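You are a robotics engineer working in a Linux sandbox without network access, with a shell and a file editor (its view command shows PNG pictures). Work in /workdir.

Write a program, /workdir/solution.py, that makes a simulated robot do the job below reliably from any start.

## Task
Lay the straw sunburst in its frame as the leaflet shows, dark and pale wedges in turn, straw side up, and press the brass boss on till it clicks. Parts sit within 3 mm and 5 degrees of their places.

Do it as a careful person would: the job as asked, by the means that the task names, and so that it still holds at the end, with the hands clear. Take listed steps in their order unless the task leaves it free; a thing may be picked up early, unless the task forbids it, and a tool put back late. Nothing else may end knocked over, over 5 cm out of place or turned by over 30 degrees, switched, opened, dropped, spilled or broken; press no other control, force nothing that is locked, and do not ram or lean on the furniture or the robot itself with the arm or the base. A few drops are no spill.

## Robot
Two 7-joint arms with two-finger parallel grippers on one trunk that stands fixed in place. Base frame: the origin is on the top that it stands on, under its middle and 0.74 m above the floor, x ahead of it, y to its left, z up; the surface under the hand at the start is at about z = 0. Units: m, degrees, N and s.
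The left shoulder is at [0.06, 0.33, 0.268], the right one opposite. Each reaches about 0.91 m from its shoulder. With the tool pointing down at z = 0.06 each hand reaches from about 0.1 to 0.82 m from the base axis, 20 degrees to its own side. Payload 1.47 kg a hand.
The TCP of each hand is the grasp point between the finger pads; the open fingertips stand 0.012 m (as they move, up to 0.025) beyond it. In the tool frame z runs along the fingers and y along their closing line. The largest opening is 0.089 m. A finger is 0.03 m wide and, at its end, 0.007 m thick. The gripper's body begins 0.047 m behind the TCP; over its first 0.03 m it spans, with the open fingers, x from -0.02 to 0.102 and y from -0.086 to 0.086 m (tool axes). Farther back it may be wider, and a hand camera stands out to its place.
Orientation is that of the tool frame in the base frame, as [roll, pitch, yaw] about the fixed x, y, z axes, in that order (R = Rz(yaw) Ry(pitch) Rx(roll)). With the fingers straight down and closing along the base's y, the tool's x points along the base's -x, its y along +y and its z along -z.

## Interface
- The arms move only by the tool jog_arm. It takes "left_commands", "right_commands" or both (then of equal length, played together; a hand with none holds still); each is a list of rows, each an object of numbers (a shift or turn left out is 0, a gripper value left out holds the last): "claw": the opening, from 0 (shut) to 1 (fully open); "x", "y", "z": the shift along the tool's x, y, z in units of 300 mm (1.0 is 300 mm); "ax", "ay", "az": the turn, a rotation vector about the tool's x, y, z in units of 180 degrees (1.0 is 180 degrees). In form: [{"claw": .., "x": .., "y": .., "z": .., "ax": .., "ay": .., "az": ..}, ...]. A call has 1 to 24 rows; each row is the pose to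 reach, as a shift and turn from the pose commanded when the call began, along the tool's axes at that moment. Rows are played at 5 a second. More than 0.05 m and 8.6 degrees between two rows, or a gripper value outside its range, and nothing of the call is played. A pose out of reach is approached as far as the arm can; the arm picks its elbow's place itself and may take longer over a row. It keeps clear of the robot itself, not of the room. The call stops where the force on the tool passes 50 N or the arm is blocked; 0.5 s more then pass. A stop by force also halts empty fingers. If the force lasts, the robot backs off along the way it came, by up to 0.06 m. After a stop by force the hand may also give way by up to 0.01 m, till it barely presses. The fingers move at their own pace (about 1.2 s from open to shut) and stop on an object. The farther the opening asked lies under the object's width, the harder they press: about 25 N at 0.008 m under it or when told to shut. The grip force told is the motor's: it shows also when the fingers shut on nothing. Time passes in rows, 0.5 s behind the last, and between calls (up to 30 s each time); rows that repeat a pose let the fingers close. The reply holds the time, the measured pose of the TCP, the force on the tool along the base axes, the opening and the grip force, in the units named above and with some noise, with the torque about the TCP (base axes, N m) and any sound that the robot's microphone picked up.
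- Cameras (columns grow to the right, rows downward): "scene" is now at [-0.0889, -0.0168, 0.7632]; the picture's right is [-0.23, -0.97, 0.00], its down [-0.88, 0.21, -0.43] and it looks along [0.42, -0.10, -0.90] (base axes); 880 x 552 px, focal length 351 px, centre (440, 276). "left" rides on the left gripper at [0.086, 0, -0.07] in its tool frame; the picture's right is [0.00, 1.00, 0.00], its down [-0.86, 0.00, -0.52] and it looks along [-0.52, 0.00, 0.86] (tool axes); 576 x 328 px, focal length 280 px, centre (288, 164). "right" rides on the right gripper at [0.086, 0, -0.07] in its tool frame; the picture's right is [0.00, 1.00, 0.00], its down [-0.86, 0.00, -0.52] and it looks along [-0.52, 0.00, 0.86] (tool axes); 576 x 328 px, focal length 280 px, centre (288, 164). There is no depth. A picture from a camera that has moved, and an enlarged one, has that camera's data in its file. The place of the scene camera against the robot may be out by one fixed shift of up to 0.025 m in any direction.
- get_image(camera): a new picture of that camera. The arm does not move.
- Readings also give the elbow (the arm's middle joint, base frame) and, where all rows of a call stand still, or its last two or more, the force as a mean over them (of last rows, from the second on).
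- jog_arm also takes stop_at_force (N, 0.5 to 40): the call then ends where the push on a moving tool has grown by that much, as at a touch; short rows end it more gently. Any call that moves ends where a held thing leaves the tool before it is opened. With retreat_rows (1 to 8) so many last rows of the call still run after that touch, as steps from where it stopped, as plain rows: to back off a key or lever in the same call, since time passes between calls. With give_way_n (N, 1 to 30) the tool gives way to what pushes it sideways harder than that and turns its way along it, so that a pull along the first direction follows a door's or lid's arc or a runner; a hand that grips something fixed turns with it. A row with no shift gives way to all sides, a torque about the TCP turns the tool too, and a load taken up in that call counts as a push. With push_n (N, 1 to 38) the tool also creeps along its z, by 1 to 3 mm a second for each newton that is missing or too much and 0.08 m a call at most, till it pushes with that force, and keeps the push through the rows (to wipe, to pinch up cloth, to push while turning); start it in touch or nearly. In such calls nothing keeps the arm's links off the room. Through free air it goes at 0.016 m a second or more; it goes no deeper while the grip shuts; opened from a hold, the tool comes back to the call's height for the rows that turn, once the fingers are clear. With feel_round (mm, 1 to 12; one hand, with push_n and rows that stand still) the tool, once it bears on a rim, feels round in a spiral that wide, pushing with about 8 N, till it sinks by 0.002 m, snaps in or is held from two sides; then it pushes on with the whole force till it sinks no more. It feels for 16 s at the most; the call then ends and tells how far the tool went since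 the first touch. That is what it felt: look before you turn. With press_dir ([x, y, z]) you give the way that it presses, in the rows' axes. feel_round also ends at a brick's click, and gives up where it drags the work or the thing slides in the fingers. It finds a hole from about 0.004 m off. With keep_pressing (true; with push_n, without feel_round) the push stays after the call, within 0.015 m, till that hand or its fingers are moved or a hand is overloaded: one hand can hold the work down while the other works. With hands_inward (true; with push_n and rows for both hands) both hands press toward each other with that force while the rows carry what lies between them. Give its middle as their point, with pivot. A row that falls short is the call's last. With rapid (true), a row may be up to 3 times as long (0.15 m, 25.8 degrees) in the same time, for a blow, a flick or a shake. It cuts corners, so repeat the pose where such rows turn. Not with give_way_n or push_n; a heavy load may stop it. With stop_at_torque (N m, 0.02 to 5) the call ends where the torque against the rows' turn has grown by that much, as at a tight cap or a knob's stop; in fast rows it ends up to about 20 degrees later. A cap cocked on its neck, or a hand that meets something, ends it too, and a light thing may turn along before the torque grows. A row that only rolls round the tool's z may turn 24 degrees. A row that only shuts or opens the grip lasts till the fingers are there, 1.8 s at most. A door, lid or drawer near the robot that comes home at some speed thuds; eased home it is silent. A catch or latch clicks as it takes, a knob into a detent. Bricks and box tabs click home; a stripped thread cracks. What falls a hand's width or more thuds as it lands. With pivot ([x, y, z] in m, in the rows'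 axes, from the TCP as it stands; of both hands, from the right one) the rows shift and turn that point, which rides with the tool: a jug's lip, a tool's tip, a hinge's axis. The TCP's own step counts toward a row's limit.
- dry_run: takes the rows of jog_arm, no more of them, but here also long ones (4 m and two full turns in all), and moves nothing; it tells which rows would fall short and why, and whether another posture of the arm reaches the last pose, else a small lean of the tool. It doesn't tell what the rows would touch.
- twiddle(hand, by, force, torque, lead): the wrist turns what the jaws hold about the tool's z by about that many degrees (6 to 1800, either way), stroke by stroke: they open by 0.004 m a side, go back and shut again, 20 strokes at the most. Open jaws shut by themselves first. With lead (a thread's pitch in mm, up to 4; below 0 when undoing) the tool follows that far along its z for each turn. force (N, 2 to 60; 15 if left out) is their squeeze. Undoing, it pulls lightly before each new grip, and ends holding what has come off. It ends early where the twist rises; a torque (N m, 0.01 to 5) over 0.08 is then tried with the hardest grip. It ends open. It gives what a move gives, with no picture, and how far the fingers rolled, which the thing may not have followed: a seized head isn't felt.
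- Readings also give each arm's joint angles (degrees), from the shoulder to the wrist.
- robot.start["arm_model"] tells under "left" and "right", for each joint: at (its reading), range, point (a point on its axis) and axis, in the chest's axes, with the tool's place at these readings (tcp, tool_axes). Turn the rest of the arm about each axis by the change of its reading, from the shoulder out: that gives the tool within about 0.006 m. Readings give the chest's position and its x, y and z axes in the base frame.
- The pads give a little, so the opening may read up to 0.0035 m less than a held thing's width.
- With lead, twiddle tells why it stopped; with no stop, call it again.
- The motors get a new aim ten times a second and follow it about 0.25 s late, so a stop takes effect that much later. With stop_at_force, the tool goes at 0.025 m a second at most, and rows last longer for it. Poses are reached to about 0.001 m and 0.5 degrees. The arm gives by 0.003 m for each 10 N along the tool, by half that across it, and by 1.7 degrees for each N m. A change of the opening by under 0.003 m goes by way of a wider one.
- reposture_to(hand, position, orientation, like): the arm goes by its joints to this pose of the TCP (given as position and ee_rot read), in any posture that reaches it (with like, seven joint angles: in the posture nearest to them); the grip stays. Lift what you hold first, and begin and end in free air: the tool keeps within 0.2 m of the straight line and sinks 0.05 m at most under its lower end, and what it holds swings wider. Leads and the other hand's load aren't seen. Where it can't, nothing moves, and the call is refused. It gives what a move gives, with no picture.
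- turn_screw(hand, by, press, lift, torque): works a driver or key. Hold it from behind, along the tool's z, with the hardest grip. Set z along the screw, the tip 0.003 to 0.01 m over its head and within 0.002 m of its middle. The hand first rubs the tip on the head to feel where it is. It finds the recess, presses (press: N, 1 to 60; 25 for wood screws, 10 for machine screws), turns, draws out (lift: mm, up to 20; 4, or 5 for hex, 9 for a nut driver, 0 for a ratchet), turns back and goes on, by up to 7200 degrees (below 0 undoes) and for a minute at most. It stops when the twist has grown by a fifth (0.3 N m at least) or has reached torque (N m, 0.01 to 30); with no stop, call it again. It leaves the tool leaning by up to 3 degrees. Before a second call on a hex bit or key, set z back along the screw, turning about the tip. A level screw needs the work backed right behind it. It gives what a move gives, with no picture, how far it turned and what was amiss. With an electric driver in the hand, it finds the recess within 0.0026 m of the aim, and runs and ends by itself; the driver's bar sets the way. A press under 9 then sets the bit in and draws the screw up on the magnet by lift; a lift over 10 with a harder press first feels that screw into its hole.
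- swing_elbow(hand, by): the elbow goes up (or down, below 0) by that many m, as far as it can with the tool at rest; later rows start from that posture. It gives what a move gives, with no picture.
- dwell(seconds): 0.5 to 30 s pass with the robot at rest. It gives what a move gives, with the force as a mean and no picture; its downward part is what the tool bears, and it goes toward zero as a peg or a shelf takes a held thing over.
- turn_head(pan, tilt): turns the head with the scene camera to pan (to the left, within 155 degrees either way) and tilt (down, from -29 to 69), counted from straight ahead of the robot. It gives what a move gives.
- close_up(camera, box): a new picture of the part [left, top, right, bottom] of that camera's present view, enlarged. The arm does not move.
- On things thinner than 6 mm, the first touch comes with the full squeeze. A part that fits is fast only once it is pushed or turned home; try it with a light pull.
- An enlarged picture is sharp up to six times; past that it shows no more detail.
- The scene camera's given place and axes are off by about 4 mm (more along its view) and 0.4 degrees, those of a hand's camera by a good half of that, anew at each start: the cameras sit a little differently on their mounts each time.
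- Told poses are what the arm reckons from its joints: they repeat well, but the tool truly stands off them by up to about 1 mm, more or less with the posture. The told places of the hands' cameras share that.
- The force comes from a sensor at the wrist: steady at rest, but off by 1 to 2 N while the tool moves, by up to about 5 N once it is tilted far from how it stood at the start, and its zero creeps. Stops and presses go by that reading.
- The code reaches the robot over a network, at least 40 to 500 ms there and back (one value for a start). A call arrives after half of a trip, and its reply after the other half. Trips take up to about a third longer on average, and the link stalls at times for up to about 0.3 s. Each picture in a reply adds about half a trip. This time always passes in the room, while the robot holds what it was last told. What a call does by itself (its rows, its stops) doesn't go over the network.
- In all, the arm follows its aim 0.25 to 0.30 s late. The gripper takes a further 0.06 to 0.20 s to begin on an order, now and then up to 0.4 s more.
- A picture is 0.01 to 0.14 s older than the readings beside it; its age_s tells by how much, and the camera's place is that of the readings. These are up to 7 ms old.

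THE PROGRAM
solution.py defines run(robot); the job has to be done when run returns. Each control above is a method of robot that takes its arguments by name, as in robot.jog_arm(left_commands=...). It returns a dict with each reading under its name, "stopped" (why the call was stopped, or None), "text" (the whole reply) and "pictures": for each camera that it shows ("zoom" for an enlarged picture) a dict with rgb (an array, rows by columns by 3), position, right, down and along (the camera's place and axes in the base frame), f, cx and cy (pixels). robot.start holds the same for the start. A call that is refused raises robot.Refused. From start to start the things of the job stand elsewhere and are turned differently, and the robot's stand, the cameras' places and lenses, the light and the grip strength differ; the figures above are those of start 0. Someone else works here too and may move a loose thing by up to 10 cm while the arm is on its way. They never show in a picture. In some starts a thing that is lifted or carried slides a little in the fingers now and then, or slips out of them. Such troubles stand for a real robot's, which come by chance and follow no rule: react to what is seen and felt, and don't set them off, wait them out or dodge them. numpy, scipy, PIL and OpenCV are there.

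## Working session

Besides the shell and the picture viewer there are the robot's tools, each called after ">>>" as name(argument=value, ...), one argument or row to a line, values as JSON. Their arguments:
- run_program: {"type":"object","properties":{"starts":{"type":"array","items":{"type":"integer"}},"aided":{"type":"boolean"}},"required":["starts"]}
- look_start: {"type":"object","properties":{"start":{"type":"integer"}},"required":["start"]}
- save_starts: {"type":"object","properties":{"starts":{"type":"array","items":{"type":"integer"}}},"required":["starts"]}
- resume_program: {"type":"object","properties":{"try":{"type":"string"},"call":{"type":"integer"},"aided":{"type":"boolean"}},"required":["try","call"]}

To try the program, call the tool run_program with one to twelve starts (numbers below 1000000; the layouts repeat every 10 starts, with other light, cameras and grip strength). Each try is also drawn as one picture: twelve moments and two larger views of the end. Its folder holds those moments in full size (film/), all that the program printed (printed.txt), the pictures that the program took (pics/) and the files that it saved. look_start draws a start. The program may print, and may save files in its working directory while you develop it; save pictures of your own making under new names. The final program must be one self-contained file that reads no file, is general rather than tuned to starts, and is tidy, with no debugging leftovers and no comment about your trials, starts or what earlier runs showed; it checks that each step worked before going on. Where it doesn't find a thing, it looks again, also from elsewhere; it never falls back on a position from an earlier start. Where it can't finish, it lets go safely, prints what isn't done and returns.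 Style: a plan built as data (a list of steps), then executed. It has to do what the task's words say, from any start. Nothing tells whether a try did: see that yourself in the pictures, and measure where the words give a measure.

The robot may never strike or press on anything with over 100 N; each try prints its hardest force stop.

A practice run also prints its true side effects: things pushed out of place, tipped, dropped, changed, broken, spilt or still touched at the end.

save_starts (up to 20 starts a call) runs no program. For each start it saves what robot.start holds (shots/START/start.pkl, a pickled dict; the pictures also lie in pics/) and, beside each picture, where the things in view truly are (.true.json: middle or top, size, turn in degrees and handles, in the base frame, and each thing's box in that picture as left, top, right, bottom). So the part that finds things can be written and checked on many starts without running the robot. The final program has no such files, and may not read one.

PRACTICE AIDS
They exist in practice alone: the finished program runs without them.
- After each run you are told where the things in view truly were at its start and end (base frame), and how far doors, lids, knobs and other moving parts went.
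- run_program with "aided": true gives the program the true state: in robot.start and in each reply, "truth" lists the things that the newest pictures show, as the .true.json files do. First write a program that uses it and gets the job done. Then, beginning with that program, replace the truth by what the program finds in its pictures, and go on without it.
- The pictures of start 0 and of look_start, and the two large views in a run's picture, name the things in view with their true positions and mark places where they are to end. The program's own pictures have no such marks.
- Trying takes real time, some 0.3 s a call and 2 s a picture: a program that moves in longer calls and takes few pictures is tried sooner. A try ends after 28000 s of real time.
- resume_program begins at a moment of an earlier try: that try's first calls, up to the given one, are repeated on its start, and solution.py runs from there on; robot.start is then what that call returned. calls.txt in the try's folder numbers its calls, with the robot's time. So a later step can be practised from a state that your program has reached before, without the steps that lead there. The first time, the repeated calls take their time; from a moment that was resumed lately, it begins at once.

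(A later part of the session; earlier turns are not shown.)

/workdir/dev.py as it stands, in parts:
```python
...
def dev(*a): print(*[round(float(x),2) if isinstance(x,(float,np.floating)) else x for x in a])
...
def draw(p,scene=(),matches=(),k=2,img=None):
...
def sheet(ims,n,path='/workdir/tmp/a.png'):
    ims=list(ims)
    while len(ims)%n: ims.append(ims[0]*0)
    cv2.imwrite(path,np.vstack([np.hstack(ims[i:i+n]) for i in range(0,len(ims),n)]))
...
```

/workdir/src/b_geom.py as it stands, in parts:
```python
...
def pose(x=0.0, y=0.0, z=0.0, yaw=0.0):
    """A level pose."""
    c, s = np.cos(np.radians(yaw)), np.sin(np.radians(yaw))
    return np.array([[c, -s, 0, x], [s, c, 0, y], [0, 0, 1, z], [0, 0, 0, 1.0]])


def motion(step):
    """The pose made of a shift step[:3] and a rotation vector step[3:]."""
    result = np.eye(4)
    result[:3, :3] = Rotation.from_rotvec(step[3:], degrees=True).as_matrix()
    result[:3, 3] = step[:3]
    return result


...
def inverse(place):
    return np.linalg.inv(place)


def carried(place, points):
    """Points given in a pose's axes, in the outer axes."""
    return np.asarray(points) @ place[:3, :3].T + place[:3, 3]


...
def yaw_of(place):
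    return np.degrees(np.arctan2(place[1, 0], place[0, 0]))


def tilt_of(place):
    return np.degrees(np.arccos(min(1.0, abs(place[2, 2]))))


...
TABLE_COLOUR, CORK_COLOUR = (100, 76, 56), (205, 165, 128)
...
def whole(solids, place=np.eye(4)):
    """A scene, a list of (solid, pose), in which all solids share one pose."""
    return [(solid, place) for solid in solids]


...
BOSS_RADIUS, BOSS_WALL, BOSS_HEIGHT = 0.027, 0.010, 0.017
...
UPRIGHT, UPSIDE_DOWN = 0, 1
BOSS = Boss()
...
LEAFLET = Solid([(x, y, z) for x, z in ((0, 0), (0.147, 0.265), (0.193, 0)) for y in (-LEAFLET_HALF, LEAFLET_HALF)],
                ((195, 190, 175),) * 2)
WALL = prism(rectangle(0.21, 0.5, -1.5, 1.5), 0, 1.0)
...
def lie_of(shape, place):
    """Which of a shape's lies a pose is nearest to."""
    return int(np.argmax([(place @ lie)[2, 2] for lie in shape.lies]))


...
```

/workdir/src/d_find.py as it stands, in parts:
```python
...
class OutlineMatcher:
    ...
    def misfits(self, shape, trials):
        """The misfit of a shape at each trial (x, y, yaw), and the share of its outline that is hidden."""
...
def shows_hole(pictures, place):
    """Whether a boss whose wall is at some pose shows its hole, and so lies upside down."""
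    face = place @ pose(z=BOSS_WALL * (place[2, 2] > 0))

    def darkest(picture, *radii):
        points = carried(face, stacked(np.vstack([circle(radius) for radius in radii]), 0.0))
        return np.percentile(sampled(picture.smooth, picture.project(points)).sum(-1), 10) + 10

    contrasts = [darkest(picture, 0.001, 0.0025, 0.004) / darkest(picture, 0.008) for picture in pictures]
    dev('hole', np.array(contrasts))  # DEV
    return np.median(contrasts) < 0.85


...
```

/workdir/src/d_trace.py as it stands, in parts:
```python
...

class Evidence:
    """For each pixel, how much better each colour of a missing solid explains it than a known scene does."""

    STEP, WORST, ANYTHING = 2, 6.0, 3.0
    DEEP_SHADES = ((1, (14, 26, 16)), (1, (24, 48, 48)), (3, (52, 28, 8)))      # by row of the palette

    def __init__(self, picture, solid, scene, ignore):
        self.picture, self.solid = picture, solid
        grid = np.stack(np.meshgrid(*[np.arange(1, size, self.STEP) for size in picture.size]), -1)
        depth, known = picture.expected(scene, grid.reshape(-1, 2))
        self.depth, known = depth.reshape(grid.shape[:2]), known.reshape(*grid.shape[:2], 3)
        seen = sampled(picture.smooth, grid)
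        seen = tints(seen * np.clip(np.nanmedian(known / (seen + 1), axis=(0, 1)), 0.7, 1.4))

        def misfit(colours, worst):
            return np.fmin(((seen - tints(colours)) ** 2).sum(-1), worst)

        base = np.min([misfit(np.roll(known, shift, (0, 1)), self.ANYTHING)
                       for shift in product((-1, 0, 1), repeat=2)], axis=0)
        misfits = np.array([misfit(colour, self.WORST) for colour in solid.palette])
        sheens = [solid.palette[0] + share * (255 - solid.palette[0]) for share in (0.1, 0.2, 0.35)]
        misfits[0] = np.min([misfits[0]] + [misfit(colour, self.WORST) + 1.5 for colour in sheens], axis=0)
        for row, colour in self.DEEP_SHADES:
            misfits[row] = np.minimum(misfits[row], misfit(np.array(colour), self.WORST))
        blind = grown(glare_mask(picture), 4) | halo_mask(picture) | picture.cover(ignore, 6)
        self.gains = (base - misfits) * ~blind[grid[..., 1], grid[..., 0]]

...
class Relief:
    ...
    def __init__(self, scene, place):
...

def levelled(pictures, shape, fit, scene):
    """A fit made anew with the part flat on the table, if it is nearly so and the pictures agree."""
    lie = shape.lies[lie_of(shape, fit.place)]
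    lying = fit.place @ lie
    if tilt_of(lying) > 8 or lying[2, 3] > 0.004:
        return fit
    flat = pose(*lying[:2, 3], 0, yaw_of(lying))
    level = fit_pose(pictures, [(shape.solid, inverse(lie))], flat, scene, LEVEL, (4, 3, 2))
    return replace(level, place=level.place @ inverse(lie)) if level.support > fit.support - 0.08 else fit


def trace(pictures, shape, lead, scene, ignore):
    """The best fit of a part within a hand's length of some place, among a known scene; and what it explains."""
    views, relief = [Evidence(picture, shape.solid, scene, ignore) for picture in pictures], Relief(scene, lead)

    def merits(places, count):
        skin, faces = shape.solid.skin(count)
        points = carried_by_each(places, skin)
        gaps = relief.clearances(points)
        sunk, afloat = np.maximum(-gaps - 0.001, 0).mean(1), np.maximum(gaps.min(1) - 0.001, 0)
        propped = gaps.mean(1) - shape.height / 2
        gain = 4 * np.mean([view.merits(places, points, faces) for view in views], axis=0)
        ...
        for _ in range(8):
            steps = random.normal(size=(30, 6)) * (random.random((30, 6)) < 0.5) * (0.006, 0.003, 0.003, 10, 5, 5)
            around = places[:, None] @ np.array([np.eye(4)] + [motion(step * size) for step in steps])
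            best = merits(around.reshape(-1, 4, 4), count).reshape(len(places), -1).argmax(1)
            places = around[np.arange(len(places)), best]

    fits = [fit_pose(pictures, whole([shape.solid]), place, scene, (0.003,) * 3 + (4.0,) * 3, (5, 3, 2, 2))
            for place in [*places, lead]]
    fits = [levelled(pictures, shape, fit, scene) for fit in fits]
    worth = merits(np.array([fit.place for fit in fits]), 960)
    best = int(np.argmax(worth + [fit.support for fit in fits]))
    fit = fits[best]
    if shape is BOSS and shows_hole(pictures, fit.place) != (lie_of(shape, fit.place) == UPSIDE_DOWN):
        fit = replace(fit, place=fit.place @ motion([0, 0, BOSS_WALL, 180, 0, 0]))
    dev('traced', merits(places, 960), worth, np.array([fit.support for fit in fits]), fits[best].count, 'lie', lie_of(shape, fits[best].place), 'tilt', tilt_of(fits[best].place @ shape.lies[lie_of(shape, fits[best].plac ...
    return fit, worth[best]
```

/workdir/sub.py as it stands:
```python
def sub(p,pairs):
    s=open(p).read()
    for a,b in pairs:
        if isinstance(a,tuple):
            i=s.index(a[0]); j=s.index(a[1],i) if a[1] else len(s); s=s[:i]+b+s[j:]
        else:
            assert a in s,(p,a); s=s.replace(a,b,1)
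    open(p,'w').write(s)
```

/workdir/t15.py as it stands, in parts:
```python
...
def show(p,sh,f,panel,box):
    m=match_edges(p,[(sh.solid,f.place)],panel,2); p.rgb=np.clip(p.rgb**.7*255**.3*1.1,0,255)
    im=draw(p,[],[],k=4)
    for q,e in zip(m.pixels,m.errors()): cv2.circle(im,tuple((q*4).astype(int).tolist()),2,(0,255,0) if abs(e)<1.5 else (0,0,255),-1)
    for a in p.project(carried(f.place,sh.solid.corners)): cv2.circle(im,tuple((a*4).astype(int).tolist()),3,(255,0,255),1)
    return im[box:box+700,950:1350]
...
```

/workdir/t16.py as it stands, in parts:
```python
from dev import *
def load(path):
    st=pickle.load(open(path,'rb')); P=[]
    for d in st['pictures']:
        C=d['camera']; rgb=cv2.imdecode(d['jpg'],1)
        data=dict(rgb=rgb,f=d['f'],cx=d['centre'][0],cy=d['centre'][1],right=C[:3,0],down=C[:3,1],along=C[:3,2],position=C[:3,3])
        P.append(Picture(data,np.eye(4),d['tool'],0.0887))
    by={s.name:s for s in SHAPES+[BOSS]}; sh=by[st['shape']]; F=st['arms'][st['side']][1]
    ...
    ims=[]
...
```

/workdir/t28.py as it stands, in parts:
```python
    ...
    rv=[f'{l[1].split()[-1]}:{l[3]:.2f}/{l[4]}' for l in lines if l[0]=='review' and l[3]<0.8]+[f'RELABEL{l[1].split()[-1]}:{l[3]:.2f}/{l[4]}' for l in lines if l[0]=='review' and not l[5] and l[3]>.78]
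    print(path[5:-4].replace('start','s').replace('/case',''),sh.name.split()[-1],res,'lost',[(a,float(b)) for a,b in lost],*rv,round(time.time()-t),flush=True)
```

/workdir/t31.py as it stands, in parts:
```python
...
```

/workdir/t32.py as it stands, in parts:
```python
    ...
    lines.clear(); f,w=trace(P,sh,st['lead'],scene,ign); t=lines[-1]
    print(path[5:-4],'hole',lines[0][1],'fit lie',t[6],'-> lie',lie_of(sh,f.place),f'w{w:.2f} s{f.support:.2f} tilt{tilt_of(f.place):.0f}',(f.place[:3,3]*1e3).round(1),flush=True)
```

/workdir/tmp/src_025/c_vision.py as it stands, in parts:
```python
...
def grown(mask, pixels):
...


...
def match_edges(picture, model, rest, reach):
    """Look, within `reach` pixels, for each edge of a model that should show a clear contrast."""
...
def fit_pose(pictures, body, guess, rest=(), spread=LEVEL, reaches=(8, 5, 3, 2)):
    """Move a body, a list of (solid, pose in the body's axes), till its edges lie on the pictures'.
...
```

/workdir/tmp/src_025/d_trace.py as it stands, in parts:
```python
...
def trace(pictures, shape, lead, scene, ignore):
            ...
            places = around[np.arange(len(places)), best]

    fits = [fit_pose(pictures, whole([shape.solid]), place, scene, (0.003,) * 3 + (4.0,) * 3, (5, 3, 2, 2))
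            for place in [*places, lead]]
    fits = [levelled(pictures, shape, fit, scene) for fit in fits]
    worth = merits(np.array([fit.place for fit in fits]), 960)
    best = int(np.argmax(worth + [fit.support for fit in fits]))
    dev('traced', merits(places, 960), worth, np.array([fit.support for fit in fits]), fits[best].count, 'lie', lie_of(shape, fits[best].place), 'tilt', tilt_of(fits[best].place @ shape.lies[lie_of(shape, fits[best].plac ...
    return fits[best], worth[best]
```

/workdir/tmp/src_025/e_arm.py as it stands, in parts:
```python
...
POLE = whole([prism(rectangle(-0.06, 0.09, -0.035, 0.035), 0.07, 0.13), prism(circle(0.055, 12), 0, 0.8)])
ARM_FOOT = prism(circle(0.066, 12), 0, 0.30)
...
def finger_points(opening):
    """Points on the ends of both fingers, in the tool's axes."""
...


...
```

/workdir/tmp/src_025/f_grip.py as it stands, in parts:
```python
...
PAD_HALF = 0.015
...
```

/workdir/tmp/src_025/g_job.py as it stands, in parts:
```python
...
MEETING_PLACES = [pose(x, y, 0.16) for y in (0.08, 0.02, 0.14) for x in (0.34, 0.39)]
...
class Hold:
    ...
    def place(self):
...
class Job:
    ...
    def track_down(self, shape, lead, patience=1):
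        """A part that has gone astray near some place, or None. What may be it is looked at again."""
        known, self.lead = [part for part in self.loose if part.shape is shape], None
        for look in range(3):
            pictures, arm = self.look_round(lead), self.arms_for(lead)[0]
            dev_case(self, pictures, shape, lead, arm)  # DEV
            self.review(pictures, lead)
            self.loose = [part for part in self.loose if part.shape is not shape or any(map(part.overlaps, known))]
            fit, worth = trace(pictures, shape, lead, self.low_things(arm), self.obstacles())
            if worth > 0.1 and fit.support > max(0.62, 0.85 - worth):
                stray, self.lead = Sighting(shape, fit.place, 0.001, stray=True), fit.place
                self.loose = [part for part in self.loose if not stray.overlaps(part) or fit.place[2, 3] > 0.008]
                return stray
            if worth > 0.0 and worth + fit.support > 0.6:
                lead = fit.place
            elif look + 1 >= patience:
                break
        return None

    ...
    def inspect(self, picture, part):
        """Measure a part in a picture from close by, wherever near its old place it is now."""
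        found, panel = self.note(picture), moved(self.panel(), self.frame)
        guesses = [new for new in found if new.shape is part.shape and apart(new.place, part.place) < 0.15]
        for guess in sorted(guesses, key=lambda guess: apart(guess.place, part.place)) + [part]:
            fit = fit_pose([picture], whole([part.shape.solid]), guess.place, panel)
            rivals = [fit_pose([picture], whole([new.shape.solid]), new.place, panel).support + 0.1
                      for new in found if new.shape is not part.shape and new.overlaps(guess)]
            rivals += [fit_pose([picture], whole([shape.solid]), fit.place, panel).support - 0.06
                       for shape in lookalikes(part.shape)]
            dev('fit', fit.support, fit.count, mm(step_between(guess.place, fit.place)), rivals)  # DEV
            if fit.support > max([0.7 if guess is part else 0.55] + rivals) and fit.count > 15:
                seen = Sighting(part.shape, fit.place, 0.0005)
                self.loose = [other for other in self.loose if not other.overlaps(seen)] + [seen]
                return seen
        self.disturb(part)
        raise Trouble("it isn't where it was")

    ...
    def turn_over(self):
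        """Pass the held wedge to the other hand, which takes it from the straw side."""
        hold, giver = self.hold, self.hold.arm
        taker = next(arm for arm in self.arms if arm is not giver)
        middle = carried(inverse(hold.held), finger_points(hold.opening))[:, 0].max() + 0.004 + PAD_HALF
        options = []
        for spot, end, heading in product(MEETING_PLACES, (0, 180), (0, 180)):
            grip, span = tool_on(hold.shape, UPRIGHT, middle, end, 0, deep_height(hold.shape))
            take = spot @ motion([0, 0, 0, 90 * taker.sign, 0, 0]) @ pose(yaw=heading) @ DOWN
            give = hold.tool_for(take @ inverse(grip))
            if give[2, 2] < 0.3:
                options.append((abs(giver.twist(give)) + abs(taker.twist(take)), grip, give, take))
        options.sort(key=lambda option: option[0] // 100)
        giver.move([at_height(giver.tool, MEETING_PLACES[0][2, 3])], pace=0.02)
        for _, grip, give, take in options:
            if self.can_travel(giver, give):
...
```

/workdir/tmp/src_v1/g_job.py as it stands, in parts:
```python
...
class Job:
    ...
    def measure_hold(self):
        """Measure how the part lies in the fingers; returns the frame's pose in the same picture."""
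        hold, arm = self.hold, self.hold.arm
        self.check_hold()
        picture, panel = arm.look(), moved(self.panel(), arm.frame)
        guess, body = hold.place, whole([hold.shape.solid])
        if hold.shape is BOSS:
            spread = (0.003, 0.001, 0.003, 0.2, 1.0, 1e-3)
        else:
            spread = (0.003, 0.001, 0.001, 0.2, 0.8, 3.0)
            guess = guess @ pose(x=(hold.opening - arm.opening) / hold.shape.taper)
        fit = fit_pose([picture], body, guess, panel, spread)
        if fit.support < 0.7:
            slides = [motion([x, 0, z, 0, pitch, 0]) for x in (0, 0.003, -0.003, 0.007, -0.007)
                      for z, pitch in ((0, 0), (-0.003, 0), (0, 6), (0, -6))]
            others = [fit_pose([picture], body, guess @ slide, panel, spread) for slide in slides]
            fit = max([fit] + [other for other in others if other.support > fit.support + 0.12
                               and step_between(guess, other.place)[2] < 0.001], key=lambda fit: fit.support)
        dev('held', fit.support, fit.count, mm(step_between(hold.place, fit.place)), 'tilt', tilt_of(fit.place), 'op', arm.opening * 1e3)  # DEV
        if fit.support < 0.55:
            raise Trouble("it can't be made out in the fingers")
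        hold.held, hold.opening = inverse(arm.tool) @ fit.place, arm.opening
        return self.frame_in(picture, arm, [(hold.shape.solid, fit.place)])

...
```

```bash
cd /workdir && sed -n 1,178p src/c_vision.py; sed -n 199,219p src/c_vision.py
```

```text
# ---------------------------------------------------------------------------------------------
# Pictures, and fitting solids to the edges in them
# ---------------------------------------------------------------------------------------------

def linear(colours):
    return (colours / 255) ** 2.2


def sampled(image, pixels):
    where = [pixels[..., 1] - 0.5, pixels[..., 0] - 0.5]
    return np.stack([map_coordinates(image[:, :, c], where, order=1, mode="nearest") for c in range(3)], -1)


class Picture:
    """A picture with its camera. `fingers` are the (solid, pose) pairs that ride in front of it."""

    def __init__(self, data, mount=np.eye(4), tool=None, opening=None):
        self.rgb = np.asarray(data["rgb"])[:, :, :3].astype(np.float32)
        self.smooth = cv2.GaussianBlur(self.rgb, (0, 0), 0.7)
        self.light = cv2.GaussianBlur(linear(self.rgb), (0, 0), 0.7)
        self.blown = grown(self.smooth.min(2) > 205, 3)
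        self.focal, self.centre = float(data["f"]), np.array([data["cx"], data["cy"]], float)
        self.size = np.array(self.rgb.shape[1::-1])
        self.told = np.eye(4)
        axes = np.array([data["right"], data["down"], data["along"]], float).T
        self.told[:3, :3] = Rotation.from_matrix(axes).as_matrix()
        self.told[:3, 3] = data["position"]
        self.camera = self.told @ mount
        self.tool = tool
        self.fingers = [] if tool is None else [(solid, tool) for solid in finger_solids(opening)]

    @property
    def eye(self):
        return self.camera[:3, 3]

    def project(self, points, camera=None):
        camera = self.camera if camera is None else camera
        local = (np.asarray(points) - camera[:3, 3]) @ camera[:3, :3]
        return self.centre + self.focal * local[..., :2] / np.maximum(local[..., 2:], 1e-3)

    def rays(self, pixels):
        flat = (np.asarray(pixels, float) - self.centre) / self.focal
        return unit(np.concatenate([flat, np.ones_like(flat[..., :1])], -1) @ self.camera[:3, :3].T)

    def on_level(self, pixels, z):
        """The points at height z that some pixels show."""
        rays = self.rays(pixels)
        return self.eye + rays * (z - self.eye[2]) / np.minimum(rays[..., 2:], -1e-3)

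    def inside(self, pixels, margin=0.0):
        return np.all((pixels >= margin) & (pixels <= self.size - margin), axis=-1)

    def expected(self, scene, pixels):
        """The distance and rough colour of what a scene, the fingers and the table show at pixels."""
        rays = self.rays(pixels)
        depth = -self.eye[2] / np.minimum(rays[:, 2], -1e-6)
        colour = np.tile(np.array(TABLE_COLOUR, float), (len(rays), 1))
        for solid, place in scene + self.fingers:
            box = self.project(carried(place, solid.corners))
            near = np.flatnonzero(np.all((pixels >= box.min(0) - 1) & (pixels <= box.max(0) + 1), 1))
            if len(near):
                local = rays[near] @ place[:3, :3]
                distance, faces = solid.entry(carried(inverse(place), self.eye), local)
                closer = (distance < depth[near]) & ((solid.planes[faces, :3] * local).sum(1) < -solid.mirrors_under)
                depth[near[closer]] = distance[closer]
                colour[near[closer]] = solid.palette[solid.shades(place)[faces[closer]]]
        return depth, colour

    def silhouette(self, solid, place):
        """The outline, in pixels, of what lies in front of the camera of a solid at a pose."""
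        edges = carried(place, solid.edges)
        points = np.vstack([carried(place, solid.corners), *np.linspace(edges[:, 0], edges[:, 1], 30)])
        ahead = points[(points - self.eye) @ self.camera[:3, 2] > 0.02]
        return cv2.convexHull(np.float32(self.project(ahead)))[:, 0] if len(ahead) else np.full((3, 2), -9.0)

    def cover(self, scene, grow=0):
        """A mask of the pixels that a scene's solids cover."""
        mask = np.zeros(self.rgb.shape[:2], np.uint8)
        for solid, place in scene:
            fill(mask, self.silhouette(solid, place))
        return grown(mask, grow)


def fill(mask, outline):
    cv2.fillConvexPoly(mask, np.round(np.clip(outline - 0.5, -8000, 8000) * 16).astype(np.int32), 1, shift=4)
    return mask


def grown(mask, pixels):
    kernel = cv2.getStructuringElement(cv2.MORPH_ELLIPSE, (2 * pixels + 1,) * 2)
    return cv2.dilate(mask.astype(np.uint8), kernel) > 0


@dataclass
class Matches:
    """Points on a model's edges, and where one picture shows those edges."""
    picture: Picture
    points: np.ndarray
    normals: np.ndarray
    pixels: np.ndarray
    sought: int

    def errors(self, shift=np.eye(4), camera=None):
        shown = self.picture.project(carried(shift, self.points), camera)
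        return ((shown - self.pixels) * self.normals).sum(1)


# Colour weights that tell straw and brass from wood whatever the shading: one set for colours as
# they are stored, one for linear light.
TEAL, TEAL_LIGHT = unit((-2.0, 1.0, 1.0)), unit((-0.55, 0.3, 0.7))
YELLOW, YELLOW_LIGHT = unit((0.0, 0.78, -1.0)), unit((0.0, 0.58, -1.0))


def edge_points(picture, model):
    """Points along a model's edges that fall in a picture, and the edges' normals there."""
    edges = np.vstack([carried(place, solid.edges) for solid, place in model])
    spans = edges[:, 1] - edges[:, 0]
    spacing = 4.0 * np.linalg.norm(edges.mean(1) - picture.eye, axis=1) / picture.focal
    counts = np.ceil(np.linalg.norm(spans, axis=1) / spacing).astype(int)
    shares = np.concatenate([(np.arange(count) + 0.5) / count for count in counts])
    points = np.repeat(edges[:, 0], counts, axis=0) + np.repeat(spans, counts, axis=0) * shares[:, None]
    pixels = picture.project(points)
    tangents = picture.project(points + np.repeat(spans / counts[:, None], counts, axis=0)) - pixels
    keep = picture.inside(pixels, 4.0) & (np.linalg.norm(tangents, axis=1) > 1.5)
    return points[keep], unit(tangents[keep, ::-1] * (1, -1))


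def match_edges(picture, model, rest, reach):
    """Look, within `reach` pixels, for each edge of a model that should show a clear contrast."""
    points, normals = edge_points(picture, model)
    pixels = picture.project(points)
    beside = np.vstack([pixels + normals * offset for offset in (-0.3, 0.3, -1.6, 1.6)])
    depth, colour = picture.expected(model + rest, beside)
    depth, colour = depth.reshape(4, -1), colour.reshape(4, -1, 3)
    visible = depth[:2].max(0) > np.linalg.norm(points - picture.eye, axis=1) - 0.0015
    teal, brass = colour @ TEAL, colour @ YELLOW > 30
    by_teal = ((teal[2] * teal[3] < 0) & (teal[2:].max(0) > 25) & (colour != CORK_COLOUR).any(2).all(0)
               & ((teal[:2] * teal[2:] > 0) | (np.abs(teal[:2]) < 25)).all(0))
    by_yellow = (brass[2] != brass[3]) & (brass[:2] == brass[2:]).all(0)
    by_colour = ((np.linalg.norm(colour[3] - colour[2], axis=1) > 70)
                 & (np.linalg.norm(colour[:2] - colour[2:], axis=2).max(0) < 65) & ~brass.any(0))
    keep = visible & np.isfinite(colour).all((0, 2)) & (by_teal | by_yellow | by_colour)
    points, normals, pixels, (before, behind) = points[keep], normals[keep], pixels[keep], colour[2:, keep]
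    by_teal, by_tint = by_teal[keep, None], (by_teal | by_yellow)[keep, None]

    steps = np.arange(-reach - 1.5, reach + 1.51, 0.5)
    line = pixels[:, None] + normals[:, None] * steps[:, None]
    along = normals[:, None, ::-1] * (1.5, -1.5)

    def profiles(image):
        return sum(sampled(image, line + along * k) for k in (-1, 0, 1)) / 3

    def slopes(profile, contrast, tint):
        slope = profile[:, 2:] - profile[:, :-2]
        contrast = np.where(by_tint, (contrast * tint).sum(1, keepdims=True) * tint, contrast)
        return slope, np.einsum("ijk,ik->ij", slope, unit(contrast)), np.linalg.norm(contrast, axis=1)

    # At the border of straw, changes among the other colours, or within the straw, don't count.
    profile = profiles(picture.smooth)
    profile = np.where(by_teal[..., None], np.clip(profile @ TEAL, -15, 30)[..., None] * TEAL, profile)
    slope, rise, contrast = slopes(profile, behind - before, np.where(by_teal, TEAL, YELLOW))
    rise *= np.clip(rise / np.maximum(np.linalg.norm(slope, axis=2), 1e-6) + by_tint, 0, 1)
    peak = (rise[:, 2:-2] >= rise[:, 1:-3]) & (rise[:, 2:-2] > rise[:, 3:-1])
    merit = peak * rise[:, 2:-2] * (1 - 0.6 * (steps[3:-3] / reach) ** 2)
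    found = merit.max(1, initial=0) > 0.045 * contrast

    # The lens blurs light, so only in linear light does the steepest slope lie on the edge itself.
    tint = np.where(by_teal, TEAL_LIGHT, YELLOW_LIGHT)
    _, rise, _ = slopes(profiles(picture.light), linear(behind) - linear(before), tint)
    rows, near = np.arange(len(points)), merit.argmax(1)[:, None] + (1, 2, 3)
    best = near[rows, rise[rows[:, None], near].argmax(1)]
    low, top, high = (rise[rows, best + k] for k in (-1, 0, 1))
    offset = steps[best + 1] + np.clip(0.25 * (low - high) / np.minimum(low - 2 * top + high, -1e-9), -0.5, 0.5)
    sought = found | ~picture.blown[tuple(pixels.astype(int).T[::-1])]
    return Matches(picture, points[found], normals[found], (pixels + normals * offset[:, None])[found], sought.sum())


def fit_pose(pictures, body, guess, rest=(), spread=LEVEL, reaches=(8, 5, 3, 2)):
    """Move a body, a list of (solid, pose in the body's axes), till its edges lie on the pictures'.

    `spread` says how far the guess may be off along and about each of its axes.
    """
    spread, step = np.array(spread), np.zeros(6)
    for reach in reaches:
        place = guess @ motion(step * spread)
        model = moved(body, place)
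        matches = [match_edges(picture, model, list(rest), reach) for picture in pictures]
        back, scale = inverse(place), max(0.4, reach / 5)

        def errors(values):
            shift = guess @ motion(values * spread) @ back
            return np.concatenate([m.errors(shift) for m in matches])

        step = least_squares(lambda v: np.r_[tempered(errors(v), scale), v], step, max_nfev=15).x
    count = int((np.abs(errors(step)) < 1.5).sum())
    return Fit(guess @ motion(step * spread), count, sum(m.sought for m in matches))
```

View /workdir/tmp/a.png

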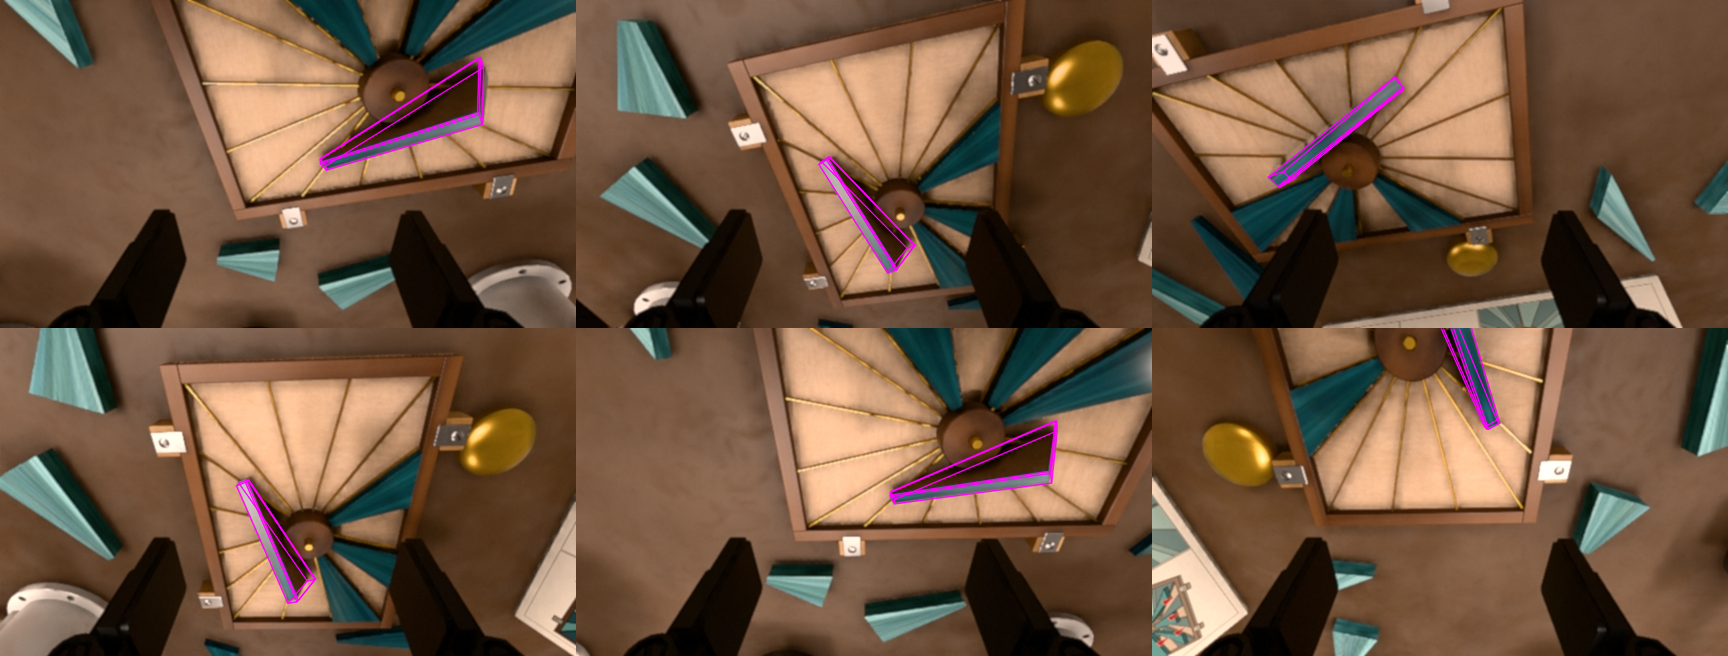

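```bash
cd /workdir && export OMP_NUM_THREADS=1 && cat > t33.py <<'E'
import dev as D
from t16 import *
D.dev=lambda *a: None
ims=[]
for path in sys.argv[1:]:
    st,P,sh,F,panel,scene=load(path); L=st['leaflet']
    ign=POLE+[(ARM_FOOT,pose(.06,y)) for y in (.33,-.33)]+[(LEAFLET,L),(WALL,pose(*L[:2,3]))]
    f,w=trace(P,sh,st['lead'],scene,ign)
    lie=sh.lies[lie_of(sh,f.place)]; lying=f.place@lie
    top=carried(inverse(lie),sh.solid.corners)[:,2].max()
    for h in (0.5,0.8):
        c=lying@pose(z=top*h); g=pose(*c[:3,3],yaw_of(lying))@pose(z=-top*h)@inverse(lie)
        k=fit_pose(P,whole([sh.solid]),g,scene,(0.003,)*3+(4.,)*3,(5,3,2,2))
        print(path[-11:],h,round(f.support,2),'->',round(k.support,2),k.sought,round(tilt_of(k.place@lie),1),(k.place[:3,3]*1e3).round(1))
    model=[(sh.solid,k.place)]
    ims+=[draw(p,[],[match_edges(p,model,scene,3)],k=1) for p in P]
sheet(ims,3)
E
python t33.py runs/025_start105/case_0[23].pkl
```

```text
case_02.pkl 0.5 0.48 -> 0.5 425 7.8 [ 330.6 -201.    27.2]
case_02.pkl 0.8 0.48 -> 0.53 441 6.6 [ 330.2 -201.2   27. ]
case_03.pkl 0.5 0.45 -> 0.46 390 7.0 [ 330.4 -201.9   27.5]
case_03.pkl 0.8 0.45 -> 0.44 405 9.5 [ 331.7 -201.7   29. ]
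```

```bash
cd /workdir && export OMP_NUM_THREADS=1 && cat > tmp/e.py <<'E'
from sub import sub
sub('src/d_trace.py',[
('''    fit = fits[best]
    if shape is BOSS and shows_hole(pictures, fit.place) != (lie_of(shape, fit.place) == UPSIDE_DOWN):
        fit = replace(fit, place=fit.place @ motion([0, 0, BOSS_WALL, 180, 0, 0]))
''',''),
('return fit, worth[best]','return fits[best], worth[best]'),
('''def levelled(''','''def flipped_as_seen(pictures, shape, fit):
    """A fit of the boss, whose edges are alike either way up, put the way up that the pictures show."""
    if shape is BOSS and shows_hole(pictures, fit.place) != (lie_of(shape, fit.place) == UPSIDE_DOWN):
        return replace(fit, place=fit.place @ motion([0, 0, BOSS_WALL, 180, 0, 0]))
    return fit


def levelled('''),
('fits = [levelled(pictures, shape, fit, scene) for fit in fits]','fits = [levelled(pictures, shape, flipped_as_seen(pictures, shape, fit), scene) for fit in fits]'),
])
sub('src/d_find.py',[("    dev('hole', np.array(contrasts))  # DEV\n","")])
sub('src/g_job.py',[
('''            if worth > 0.1 and fit.support > max(0.62, 0.85 - worth):
''','''            seen_twice = look > 0 and np.linalg.norm(fit.place[:3, 3] - lead[:3, 3]) < 0.005
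            if worth > 0.1 and fit.support > max(0.4 if seen_twice else 0.62, 0.85 - worth - 0.25 * seen_twice):
'''),
('''            if fit.support > max([0.7 if guess is part else 0.55] + rivals) and fit.count > 15:
''','''            if part.shape is BOSS and shows_hole([picture], fit.place):
                break
            if fit.support > max([0.7 if guess is part else 0.55] + rivals) and fit.count > 15:
'''),
('''        """Pass the held wedge to the other hand, which takes it from the straw side."""''',
 '''        """Pass the held part to the other hand, which takes it from its top side, beside the first one's fingers."""'''),
('''        middle = carried(inverse(hold.held), finger_points(hold.opening))[:, 0].max() + 0.004 + PAD_HALF
        options = []
        for spot, end, heading in product(MEETING_PLACES, (0, 180), (0, 180)):
''','''        if hold.shape is BOSS:
            middle, ends = 0.0, yaw_of(inverse(hold.held)) + np.array([90, -90])
        else:
            middle = carried(inverse(hold.held), finger_points(hold.opening))[:, 0].max() + 0.004 + PAD_HALF
            ends = (0, 180)
        options = []
        for spot, end, heading in product(MEETING_PLACES, ends, (0, 180)):
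'''),
])
E
PYTHONPATH=. python tmp/e.py; sed -i "s/print(path\[5:-4\],'hole',lines\[0\]\[1\],'fit lie',t\[6\],/print(path[5:-4],/" t32.py
sed -i "s/\*rv,round(time.time()-t)/*rv,[f'w{l[2][int(np.argmax(l[2]+l[3]))]:.2f} s{l[3][int(np.argmax(l[2]+l[3]))]:.2f}' for l in lines if l[0]=='traced']/" t28.py
cp tmp/r0.txt tmp/old0.txt
(python t32.py 0 > tmp/r0.txt 2>&1 & python t32.py 1 > tmp/r1.txt 2>&1; wait); sort tmp/r0.txt tmp/r1.txt | cut -c5-
```

```text
start5/case_03 -> lie 0 w1.30 s0.83 tilt13 [ 366.1 -180.4   31.5]
start112/case_15 -> lie 0 w1.37 s0.96 tilt36 [ 448.8 -162.5   14.3]
start114/case_21 -> lie 1 w0.82 s1.00 tilt0 [ 517.2 -134.8   17. ]
start114/case_22 -> lie 1 w0.24 s0.79 tilt0 [ 179.2 -100.3   17. ]
start114/case_23 -> lie 1 w-1.87 s0.40 tilt0 [176.5 -98.4  17. ]
start114/case_24 -> lie 1 w-1.26 s0.63 tilt0 [176.8 -98.4  17. ]
start114/case_25 -> lie 1 w0.26 s0.81 tilt0 [176.5 -98.7  17. ]
start114/case_26 -> lie 1 w-1.92 s0.48 tilt3 [178.7 -98.7  12.9]
start114/case_27 -> lie 1 w-1.24 s0.64 tilt0 [178.1 -97.3  17. ]
start114/case_28 -> lie 1 w0.28 s0.67 tilt0 [178.2 -97.3  17. ]
start114/case_29 -> lie 1 w-1.69 s0.68 tilt0 [225.2 -92.1  17. ]
start114/case_30 -> lie 1 w-0.58 s0.81 tilt0 [ 163.6 -140.5   17. ]
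start114/case_31 -> lie 1 w0.21 s0.96 tilt0 [ 163.7 -140.9   17. ]
start114/case_32 -> lie 1 w-1.46 s0.71 tilt0 [ 161.9 -139.2   17. ]
start114/case_33 -> lie 1 w-0.49 s0.79 tilt0 [ 161.6 -139.2   17. ]
start114/case_34 -> lie 1 w-0.04 s0.93 tilt0 [ 161.9 -139.9   17. ]
start114/case_35 -> lie 1 w-1.73 s0.70 tilt0 [ 162.3 -139.6   17. ]
start114/case_36 -> lie 1 w-0.47 s0.79 tilt0 [ 161.9 -139.6   17. ]
start114/case_37 -> lie 1 w-1.75 s0.92 tilt0 [ 163.5 -119.9   17. ]
start114/case_38 -> lie 1 w0.11 s0.73 tilt0 [ 340.  -298.1   17. ]
start114/case_39 -> lie 1 w-1.60 s0.82 tilt0 [ 342.7 -298.6   17. ]
start114/case_40 -> lie 1 w-0.48 s0.64 tilt8 [ 348.  -117.8   44.5]
start114/case_41 -> lie 1 w-1.85 s0.53 tilt0 [180.1 -98.7  17. ]
start114/case_42 -> lie 1 w-0.89 s0.67 tilt0 [180.1 -98.8  17. ]
start114/case_43 -> lie 1 w0.25 s0.86 tilt0 [180.1 -99.   17. ]
start114/case_44 -> lie 1 w0.25 s0.70 tilt0 [ 340.1 -297.6   17. ]
start114/case_45 -> lie 1 w-0.61 s0.75 tilt0 [ 160.8 -118.4   17. ]
start114/case_46 -> lie 1 w0.18 s0.88 tilt0 [ 160.8 -118.8   17. ]
start114/case_47 -> lie 1 w-1.82 s0.52 tilt0 [179.5 -99.1  17. ]
start114/case_48 -> lie 1 w-0.83 s0.66 tilt0 [179.4 -99.   17. ]
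start114/case_49 -> lie 1 w0.24 s0.79 tilt0 [179.6 -99.3  17. ]
start118/case_09 -> lie 0 w1.01 s0.84 tilt1 [ 350.2 -140.    26.7]
```

```bash
cd /workdir && export OMP_NUM_THREADS=1 && (python t28.py 0 > tmp/q0.txt 2>&1 & python t28.py 1 > tmp/q1.txt 2>&1; wait); cat tmp/q0.txt tmp/q1.txt | sort | awk '{print $3}' | sort | uniq -c; cat tmp/q0.txt tmp/q1.txt | sort | grep -v " stray " | cut -c1-170
```

```text
     20 AGAIN
     29 none
    157 stray
018_s7_02 0 AGAIN lost [] ['w1.61 s0.01']
024_s100_06 4 none lost [] 6:0.32/331 ['w0.36 s0.00']
024_s105_06 1 AGAIN lost [] ['w2.02 s0.00']
024_s105_07 1 AGAIN lost [] ['w1.20 s0.00']
024_s105_09 1 AGAIN lost [] ['w2.11 s0.00']
024_s105_10 1 none lost [] ['w0.26 s0.00']
024_s105_11 1 none lost [] ['w0.49 s0.00']
024_s105_12 1 none lost [] ['w0.02 s0.00']
024_s105_13 1 AGAIN lost [('0', 1.5)] 0:0.54/305 ['w1.01 s0.49']
024_s105_15 1 none lost [] ['w0.10 s0.00']
024_s105_16 1 AGAIN lost [] ['w0.87 s0.00']
024_s105_17 1 AGAIN lost [] ['w1.72 s0.00']
024_s105_18 1 AGAIN lost [] ['w0.79 s0.00']
024_s106_03 7 AGAIN lost [] ['w1.62 s0.00']
024_s112_04 7 AGAIN lost [] ['w1.70 s0.60']
025_s101_03 3 AGAIN lost [] ['w1.11 s0.00']
025_s101_04 3 none lost [] ['w0.39 s0.04']
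025_s105_02 3 AGAIN lost [('4', 2.2)] 0:0.59/133 ['w0.33 s0.49']
025_s105_03 3 AGAIN lost [] 0:0.60/184 ['w0.35 s0.45']
025_s106_02 1 none lost [] ['w0.34 s0.00']
025_s106_03 1 AGAIN lost [] ['w0.65 s0.00']
025_s112_01 1 AGAIN lost [('2', 2.1)] 2:0.40/225 1:0.36/165 ['w0.99 s0.30']
025_s112_02 1 AGAIN lost [] ['w1.40 s0.00']
025_s112_08 1 AGAIN lost [] 1:0.35/204 ['w0.44 s0.30']
025_s114_09 1 AGAIN lost [] ['w1.42 s0.00']
025_s114_10 1 AGAIN lost [] ['w1.50 s0.00']
025_s114_17 2 none lost [] 0:0.30/50 ['w-0.00 s0.44']
025_s114_23 boss none lost [] ['w-1.87 s0.40']
025_s114_24 boss none lost [] ['w-1.26 s0.63']
025_s114_26 boss none lost [] ['w-1.92 s0.48']
025_s114_27 boss none lost [] ['w-1.24 s0.64']
025_s114_29 boss none lost [] ['w-1.69 s0.68']
025_s114_30 boss none lost [] ['w-0.58 s0.81']
025_s114_32 boss none lost [] ['w-1.46 s0.71']
025_s114_33 boss none lost [] ['w-0.49 s0.79']
025_s114_34 boss none lost [] ['w-0.04 s0.93']
025_s114_35 boss none lost [] ['w-1.73 s0.70']
025_s114_36 boss none lost [] ['w-0.47 s0.79']
025_s114_37 boss none lost [] ['w-1.75 s0.92']
025_s114_38 boss AGAIN lost [] ['w0.11 s0.73']
025_s114_39 boss none lost [] ['w-1.60 s0.82']
025_s114_40 boss none lost [] ['w-0.48 s0.64']
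025_s114_41 boss none lost [] ['w-1.85 s0.53']
025_s114_42 boss none lost [] ['w-0.89 s0.67']
025_s114_45 boss none lost [] ['w-0.61 s0.75']
025_s114_47 boss none lost [] ['w-1.82 s0.52']
025_s114_48 boss none lost [] ['w-0.83 s0.66']
025_s118_01 1 none lost [('0', 1.8), ('7', 3.4)] ['w0.00 s0.00']
025_s118_02 1 none lost [] ['w0.00 s0.00']
```

```bash
cd /workdir && export OMP_NUM_THREADS=1 && cat > tmp/e.py <<'E'
from sub import sub
sub('src/d_trace.py',[
('''    DEEP_SHADES = ((1, (14, 26, 16)), (1, (24, 48, 48)), (3, (52, 28, 8)))      # by row of the palette
''',''),
('''class Evidence:''','''def other_looks(shape):
    """How a part's faces look in sheen or deep shade: each a row of its palette, a colour and a handicap."""
    top = shape.solid.palette[0]
    looks = [(0, top + share * (255 - top), 1.5) for share in (0.1, 0.2, 0.35)]
    looks += [(1, (14, 26, 16), 0.0), (1, (24, 48, 48), 0.0)]
    if shape is BOSS:
        return looks + [(2, colour, 0.3) for colour in ((115, 90, 15), (225, 175, 55), (255, 235, 170))]
    return looks + [(3, (52, 28, 8), 2.2)]


class Evidence:'''),
('''    def __init__(self, picture, solid, scene, ignore):
        self.picture, self.solid = picture, solid
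''','''    def __init__(self, picture, shape, scene, ignore):
        self.picture, self.solid = picture, shape.solid
'''),
(('''        misfits = np.array([misfit(colour, self.WORST) for colour in solid.palette])''','''        blind = grown('''),
'''        misfits = np.array([misfit(colour, self.WORST) for colour in self.solid.palette])
        for row, colour, handicap in other_looks(shape):
            misfits[row] = np.minimum(misfits[row], misfit(np.array(colour), self.WORST) + handicap)
'''),
('Evidence(picture, shape.solid, scene, ignore)','Evidence(picture, shape, scene, ignore)'),
])
E
PYTHONPATH=. python tmp/e.py; sed -n 25,50p src/d_trace.py; (python t28.py 0 > tmp/q0.txt 2>&1 & python t28.py 1 > tmp/q1.txt 2>&1; wait); cat tmp/q0.txt tmp/q1.txt | sort | awk '{print $3}' | sort | uniq -c; cat tmp/q0.txt tmp/q1.txt | sort | grep -v " stray " | cut -c1-170
```

```text
    """For each pixel, how much better each colour of a missing solid explains it than a known scene does."""

    STEP, WORST, ANYTHING = 2, 6.0, 3.0

    def __init__(self, picture, shape, scene, ignore):
        self.picture, self.solid = picture, shape.solid
        grid = np.stack(np.meshgrid(*[np.arange(1, size, self.STEP) for size in picture.size]), -1)
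        depth, known = picture.expected(scene, grid.reshape(-1, 2))
        self.depth, known = depth.reshape(grid.shape[:2]), known.reshape(*grid.shape[:2], 3)
        seen = sampled(picture.smooth, grid)
        seen = tints(seen * np.clip(np.nanmedian(known / (seen + 1), axis=(0, 1)), 0.7, 1.4))

        def misfit(colours, worst):
            return np.fmin(((seen - tints(colours)) ** 2).sum(-1), worst)

        base = np.min([misfit(np.roll(known, shift, (0, 1)), self.ANYTHING)
                       for shift in product((-1, 0, 1), repeat=2)], axis=0)
        misfits = np.array([misfit(colour, self.WORST) for colour in self.solid.palette])
        for row, colour, handicap in other_looks(shape):
            misfits[row] = np.minimum(misfits[row], misfit(np.array(colour), self.WORST) + handicap)
        blind = grown(glare_mask(picture), 4) | halo_mask(picture) | picture.cover(ignore, 6)
        self.gains = (base - misfits) * ~blind[grid[..., 1], grid[..., 0]]

    def cells(self, points):
        """The rows and columns at which points show, and whether nothing known hides them."""
        pixels = self.picture.project(points)
      8 AGAIN
     21 none
    177 stray
024_s105_06 1 none lost [] ['w0.00 s0.00']
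024_s105_07 1 none lost [] ['w0.00 s0.00']
024_s105_09 1 none lost [] ['w0.00 s0.00']
024_s105_10 1 none lost [] ['w0.03 s0.00']
024_s105_11 1 none lost [] ['w-0.00 s0.00']
024_s105_12 1 none lost [] ['w0.00 s0.00']
024_s105_13 1 AGAIN lost [('0', 1.5)] 0:0.54/305 ['w1.01 s0.49']
024_s105_15 1 none lost [] ['w-0.11 s0.25']
024_s105_16 1 none lost [] ['w0.00 s0.15']
024_s105_17 1 AGAIN lost [] ['w0.79 s0.00']
024_s105_18 1 none lost [] ['w-0.00 s0.00']
024_s112_04 7 AGAIN lost [] ['w1.70 s0.60']
025_s101_03 3 none lost [] ['w0.03 s0.00']
025_s101_04 3 none lost [] ['w-0.12 s0.05']
025_s105_02 3 none lost [('4', 2.2)] 0:0.59/133 ['w-0.14 s0.45']
025_s105_03 3 none lost [] 0:0.60/184 ['w-0.72 s0.83']
025_s106_02 1 none lost [] ['w0.03 s0.00']
025_s106_03 1 none lost [] ['w0.10 s0.00']
025_s112_01 1 AGAIN lost [('2', 2.1)] 2:0.40/225 1:0.36/165 ['w0.99 s0.30']
025_s112_02 1 none lost [] ['w-0.00 s0.00']
025_s114_09 1 none lost [] ['w0.47 s0.00']
025_s114_10 1 none lost [] ['w0.23 s0.28']
025_s114_17 2 none lost [] 0:0.30/50 ['w-0.01 s0.45']
025_s114_23 boss AGAIN lost [] ['w2.92 s0.42']
025_s114_26 boss AGAIN lost [] ['w2.93 s0.39']
025_s114_41 boss AGAIN lost [] ['w2.85 s0.52']
025_s114_47 boss AGAIN lost [] ['w2.86 s0.51']
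025_s118_01 1 none lost [('0', 1.8), ('7', 3.4)] ['w0.00 s0.00']
025_s118_02 1 none lost [] ['w0.00 s0.00']
```

```bash
cd /workdir && export OMP_NUM_THREADS=1 && cat > tmp/e.py <<'E'
from sub import sub
sub('src/d_trace.py',[
('''def other_looks(shape):
    """How a part's faces look in sheen or deep shade: each a row of its palette, a colour and a handicap."""
''','''def other_looks(shape, on_table):
    """How a part's faces look in sheen or deep shade: each a row of its palette, a colour and a handicap.

    Shaded cork counts for little at the pixels `on_table`, since shadows there look much the same.
    """
'''),
('(3, (52, 28, 8), 2.2)','(3, (52, 28, 8), np.where(on_table, 2.2, 0.3))'),
('in other_looks(shape):','in other_looks(shape, (known == TABLE_COLOUR).all(-1)):'),
])
E
PYTHONPATH=. python tmp/e.py; python t31.py runs/025_start105/case_0[23].pkl runs/025_start112/case_01.pkl runs/025_start114/case_17.pkl
```

```text
runs/025_start105/case_02.pkl dark wedge 3 [ 335. -113.   68.]
    thin dark wedge [0.321, -0.194, 0.025] -68.0 90
traced [0.64 0.63 0.62 0.62] [  0.24   0.23   0.23   0.23 -11.4 ] [0.48 0.49 0.47 0.49 0.02] 196 lie 2 tilt 10.59 [ 331.36 -200.6    27.66] -65.99
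runs/025_start105/case_03.pkl dark wedge 3 [ 335. -113.   68.]
    thin dark wedge [0.321, -0.194, 0.025] -68.0 90
traced [0.64 0.63 0.59 0.6 ] [  0.24   0.25   0.26   0.25 -11.68] [0.44 0.45 0.44 0.45 0.01] 176 lie 2 tilt 9.14 [ 331.63 -201.96   28.97] -66.3
runs/025_start112/case_01.pkl dark wedge 1 [465.   3.  42.]
traced [1.64 1.62 1.61 1.62] [ 1.58  1.59  1.58  1.59 -9.74] [0.75 0.73 0.73 0.75 0.03] 193 lie 0 tilt 4.53 [446.76 -75.07  17.63] -18.78
runs/025_start114/case_17.pkl pale wedge 2 [ 375. -212.   42.]
    thick pale wedge [0.312, -0.165, 0.034] 173.0 98
traced [0.1  0.11 0.1  0.08] [-0.72  0.01 -1.39 -0.13 -4.96] [0.53 0.44 0.58 0.43 0.05] 136 lie 3 tilt 2.98 [ 311.11 -174.73   34.48] -6.6
```

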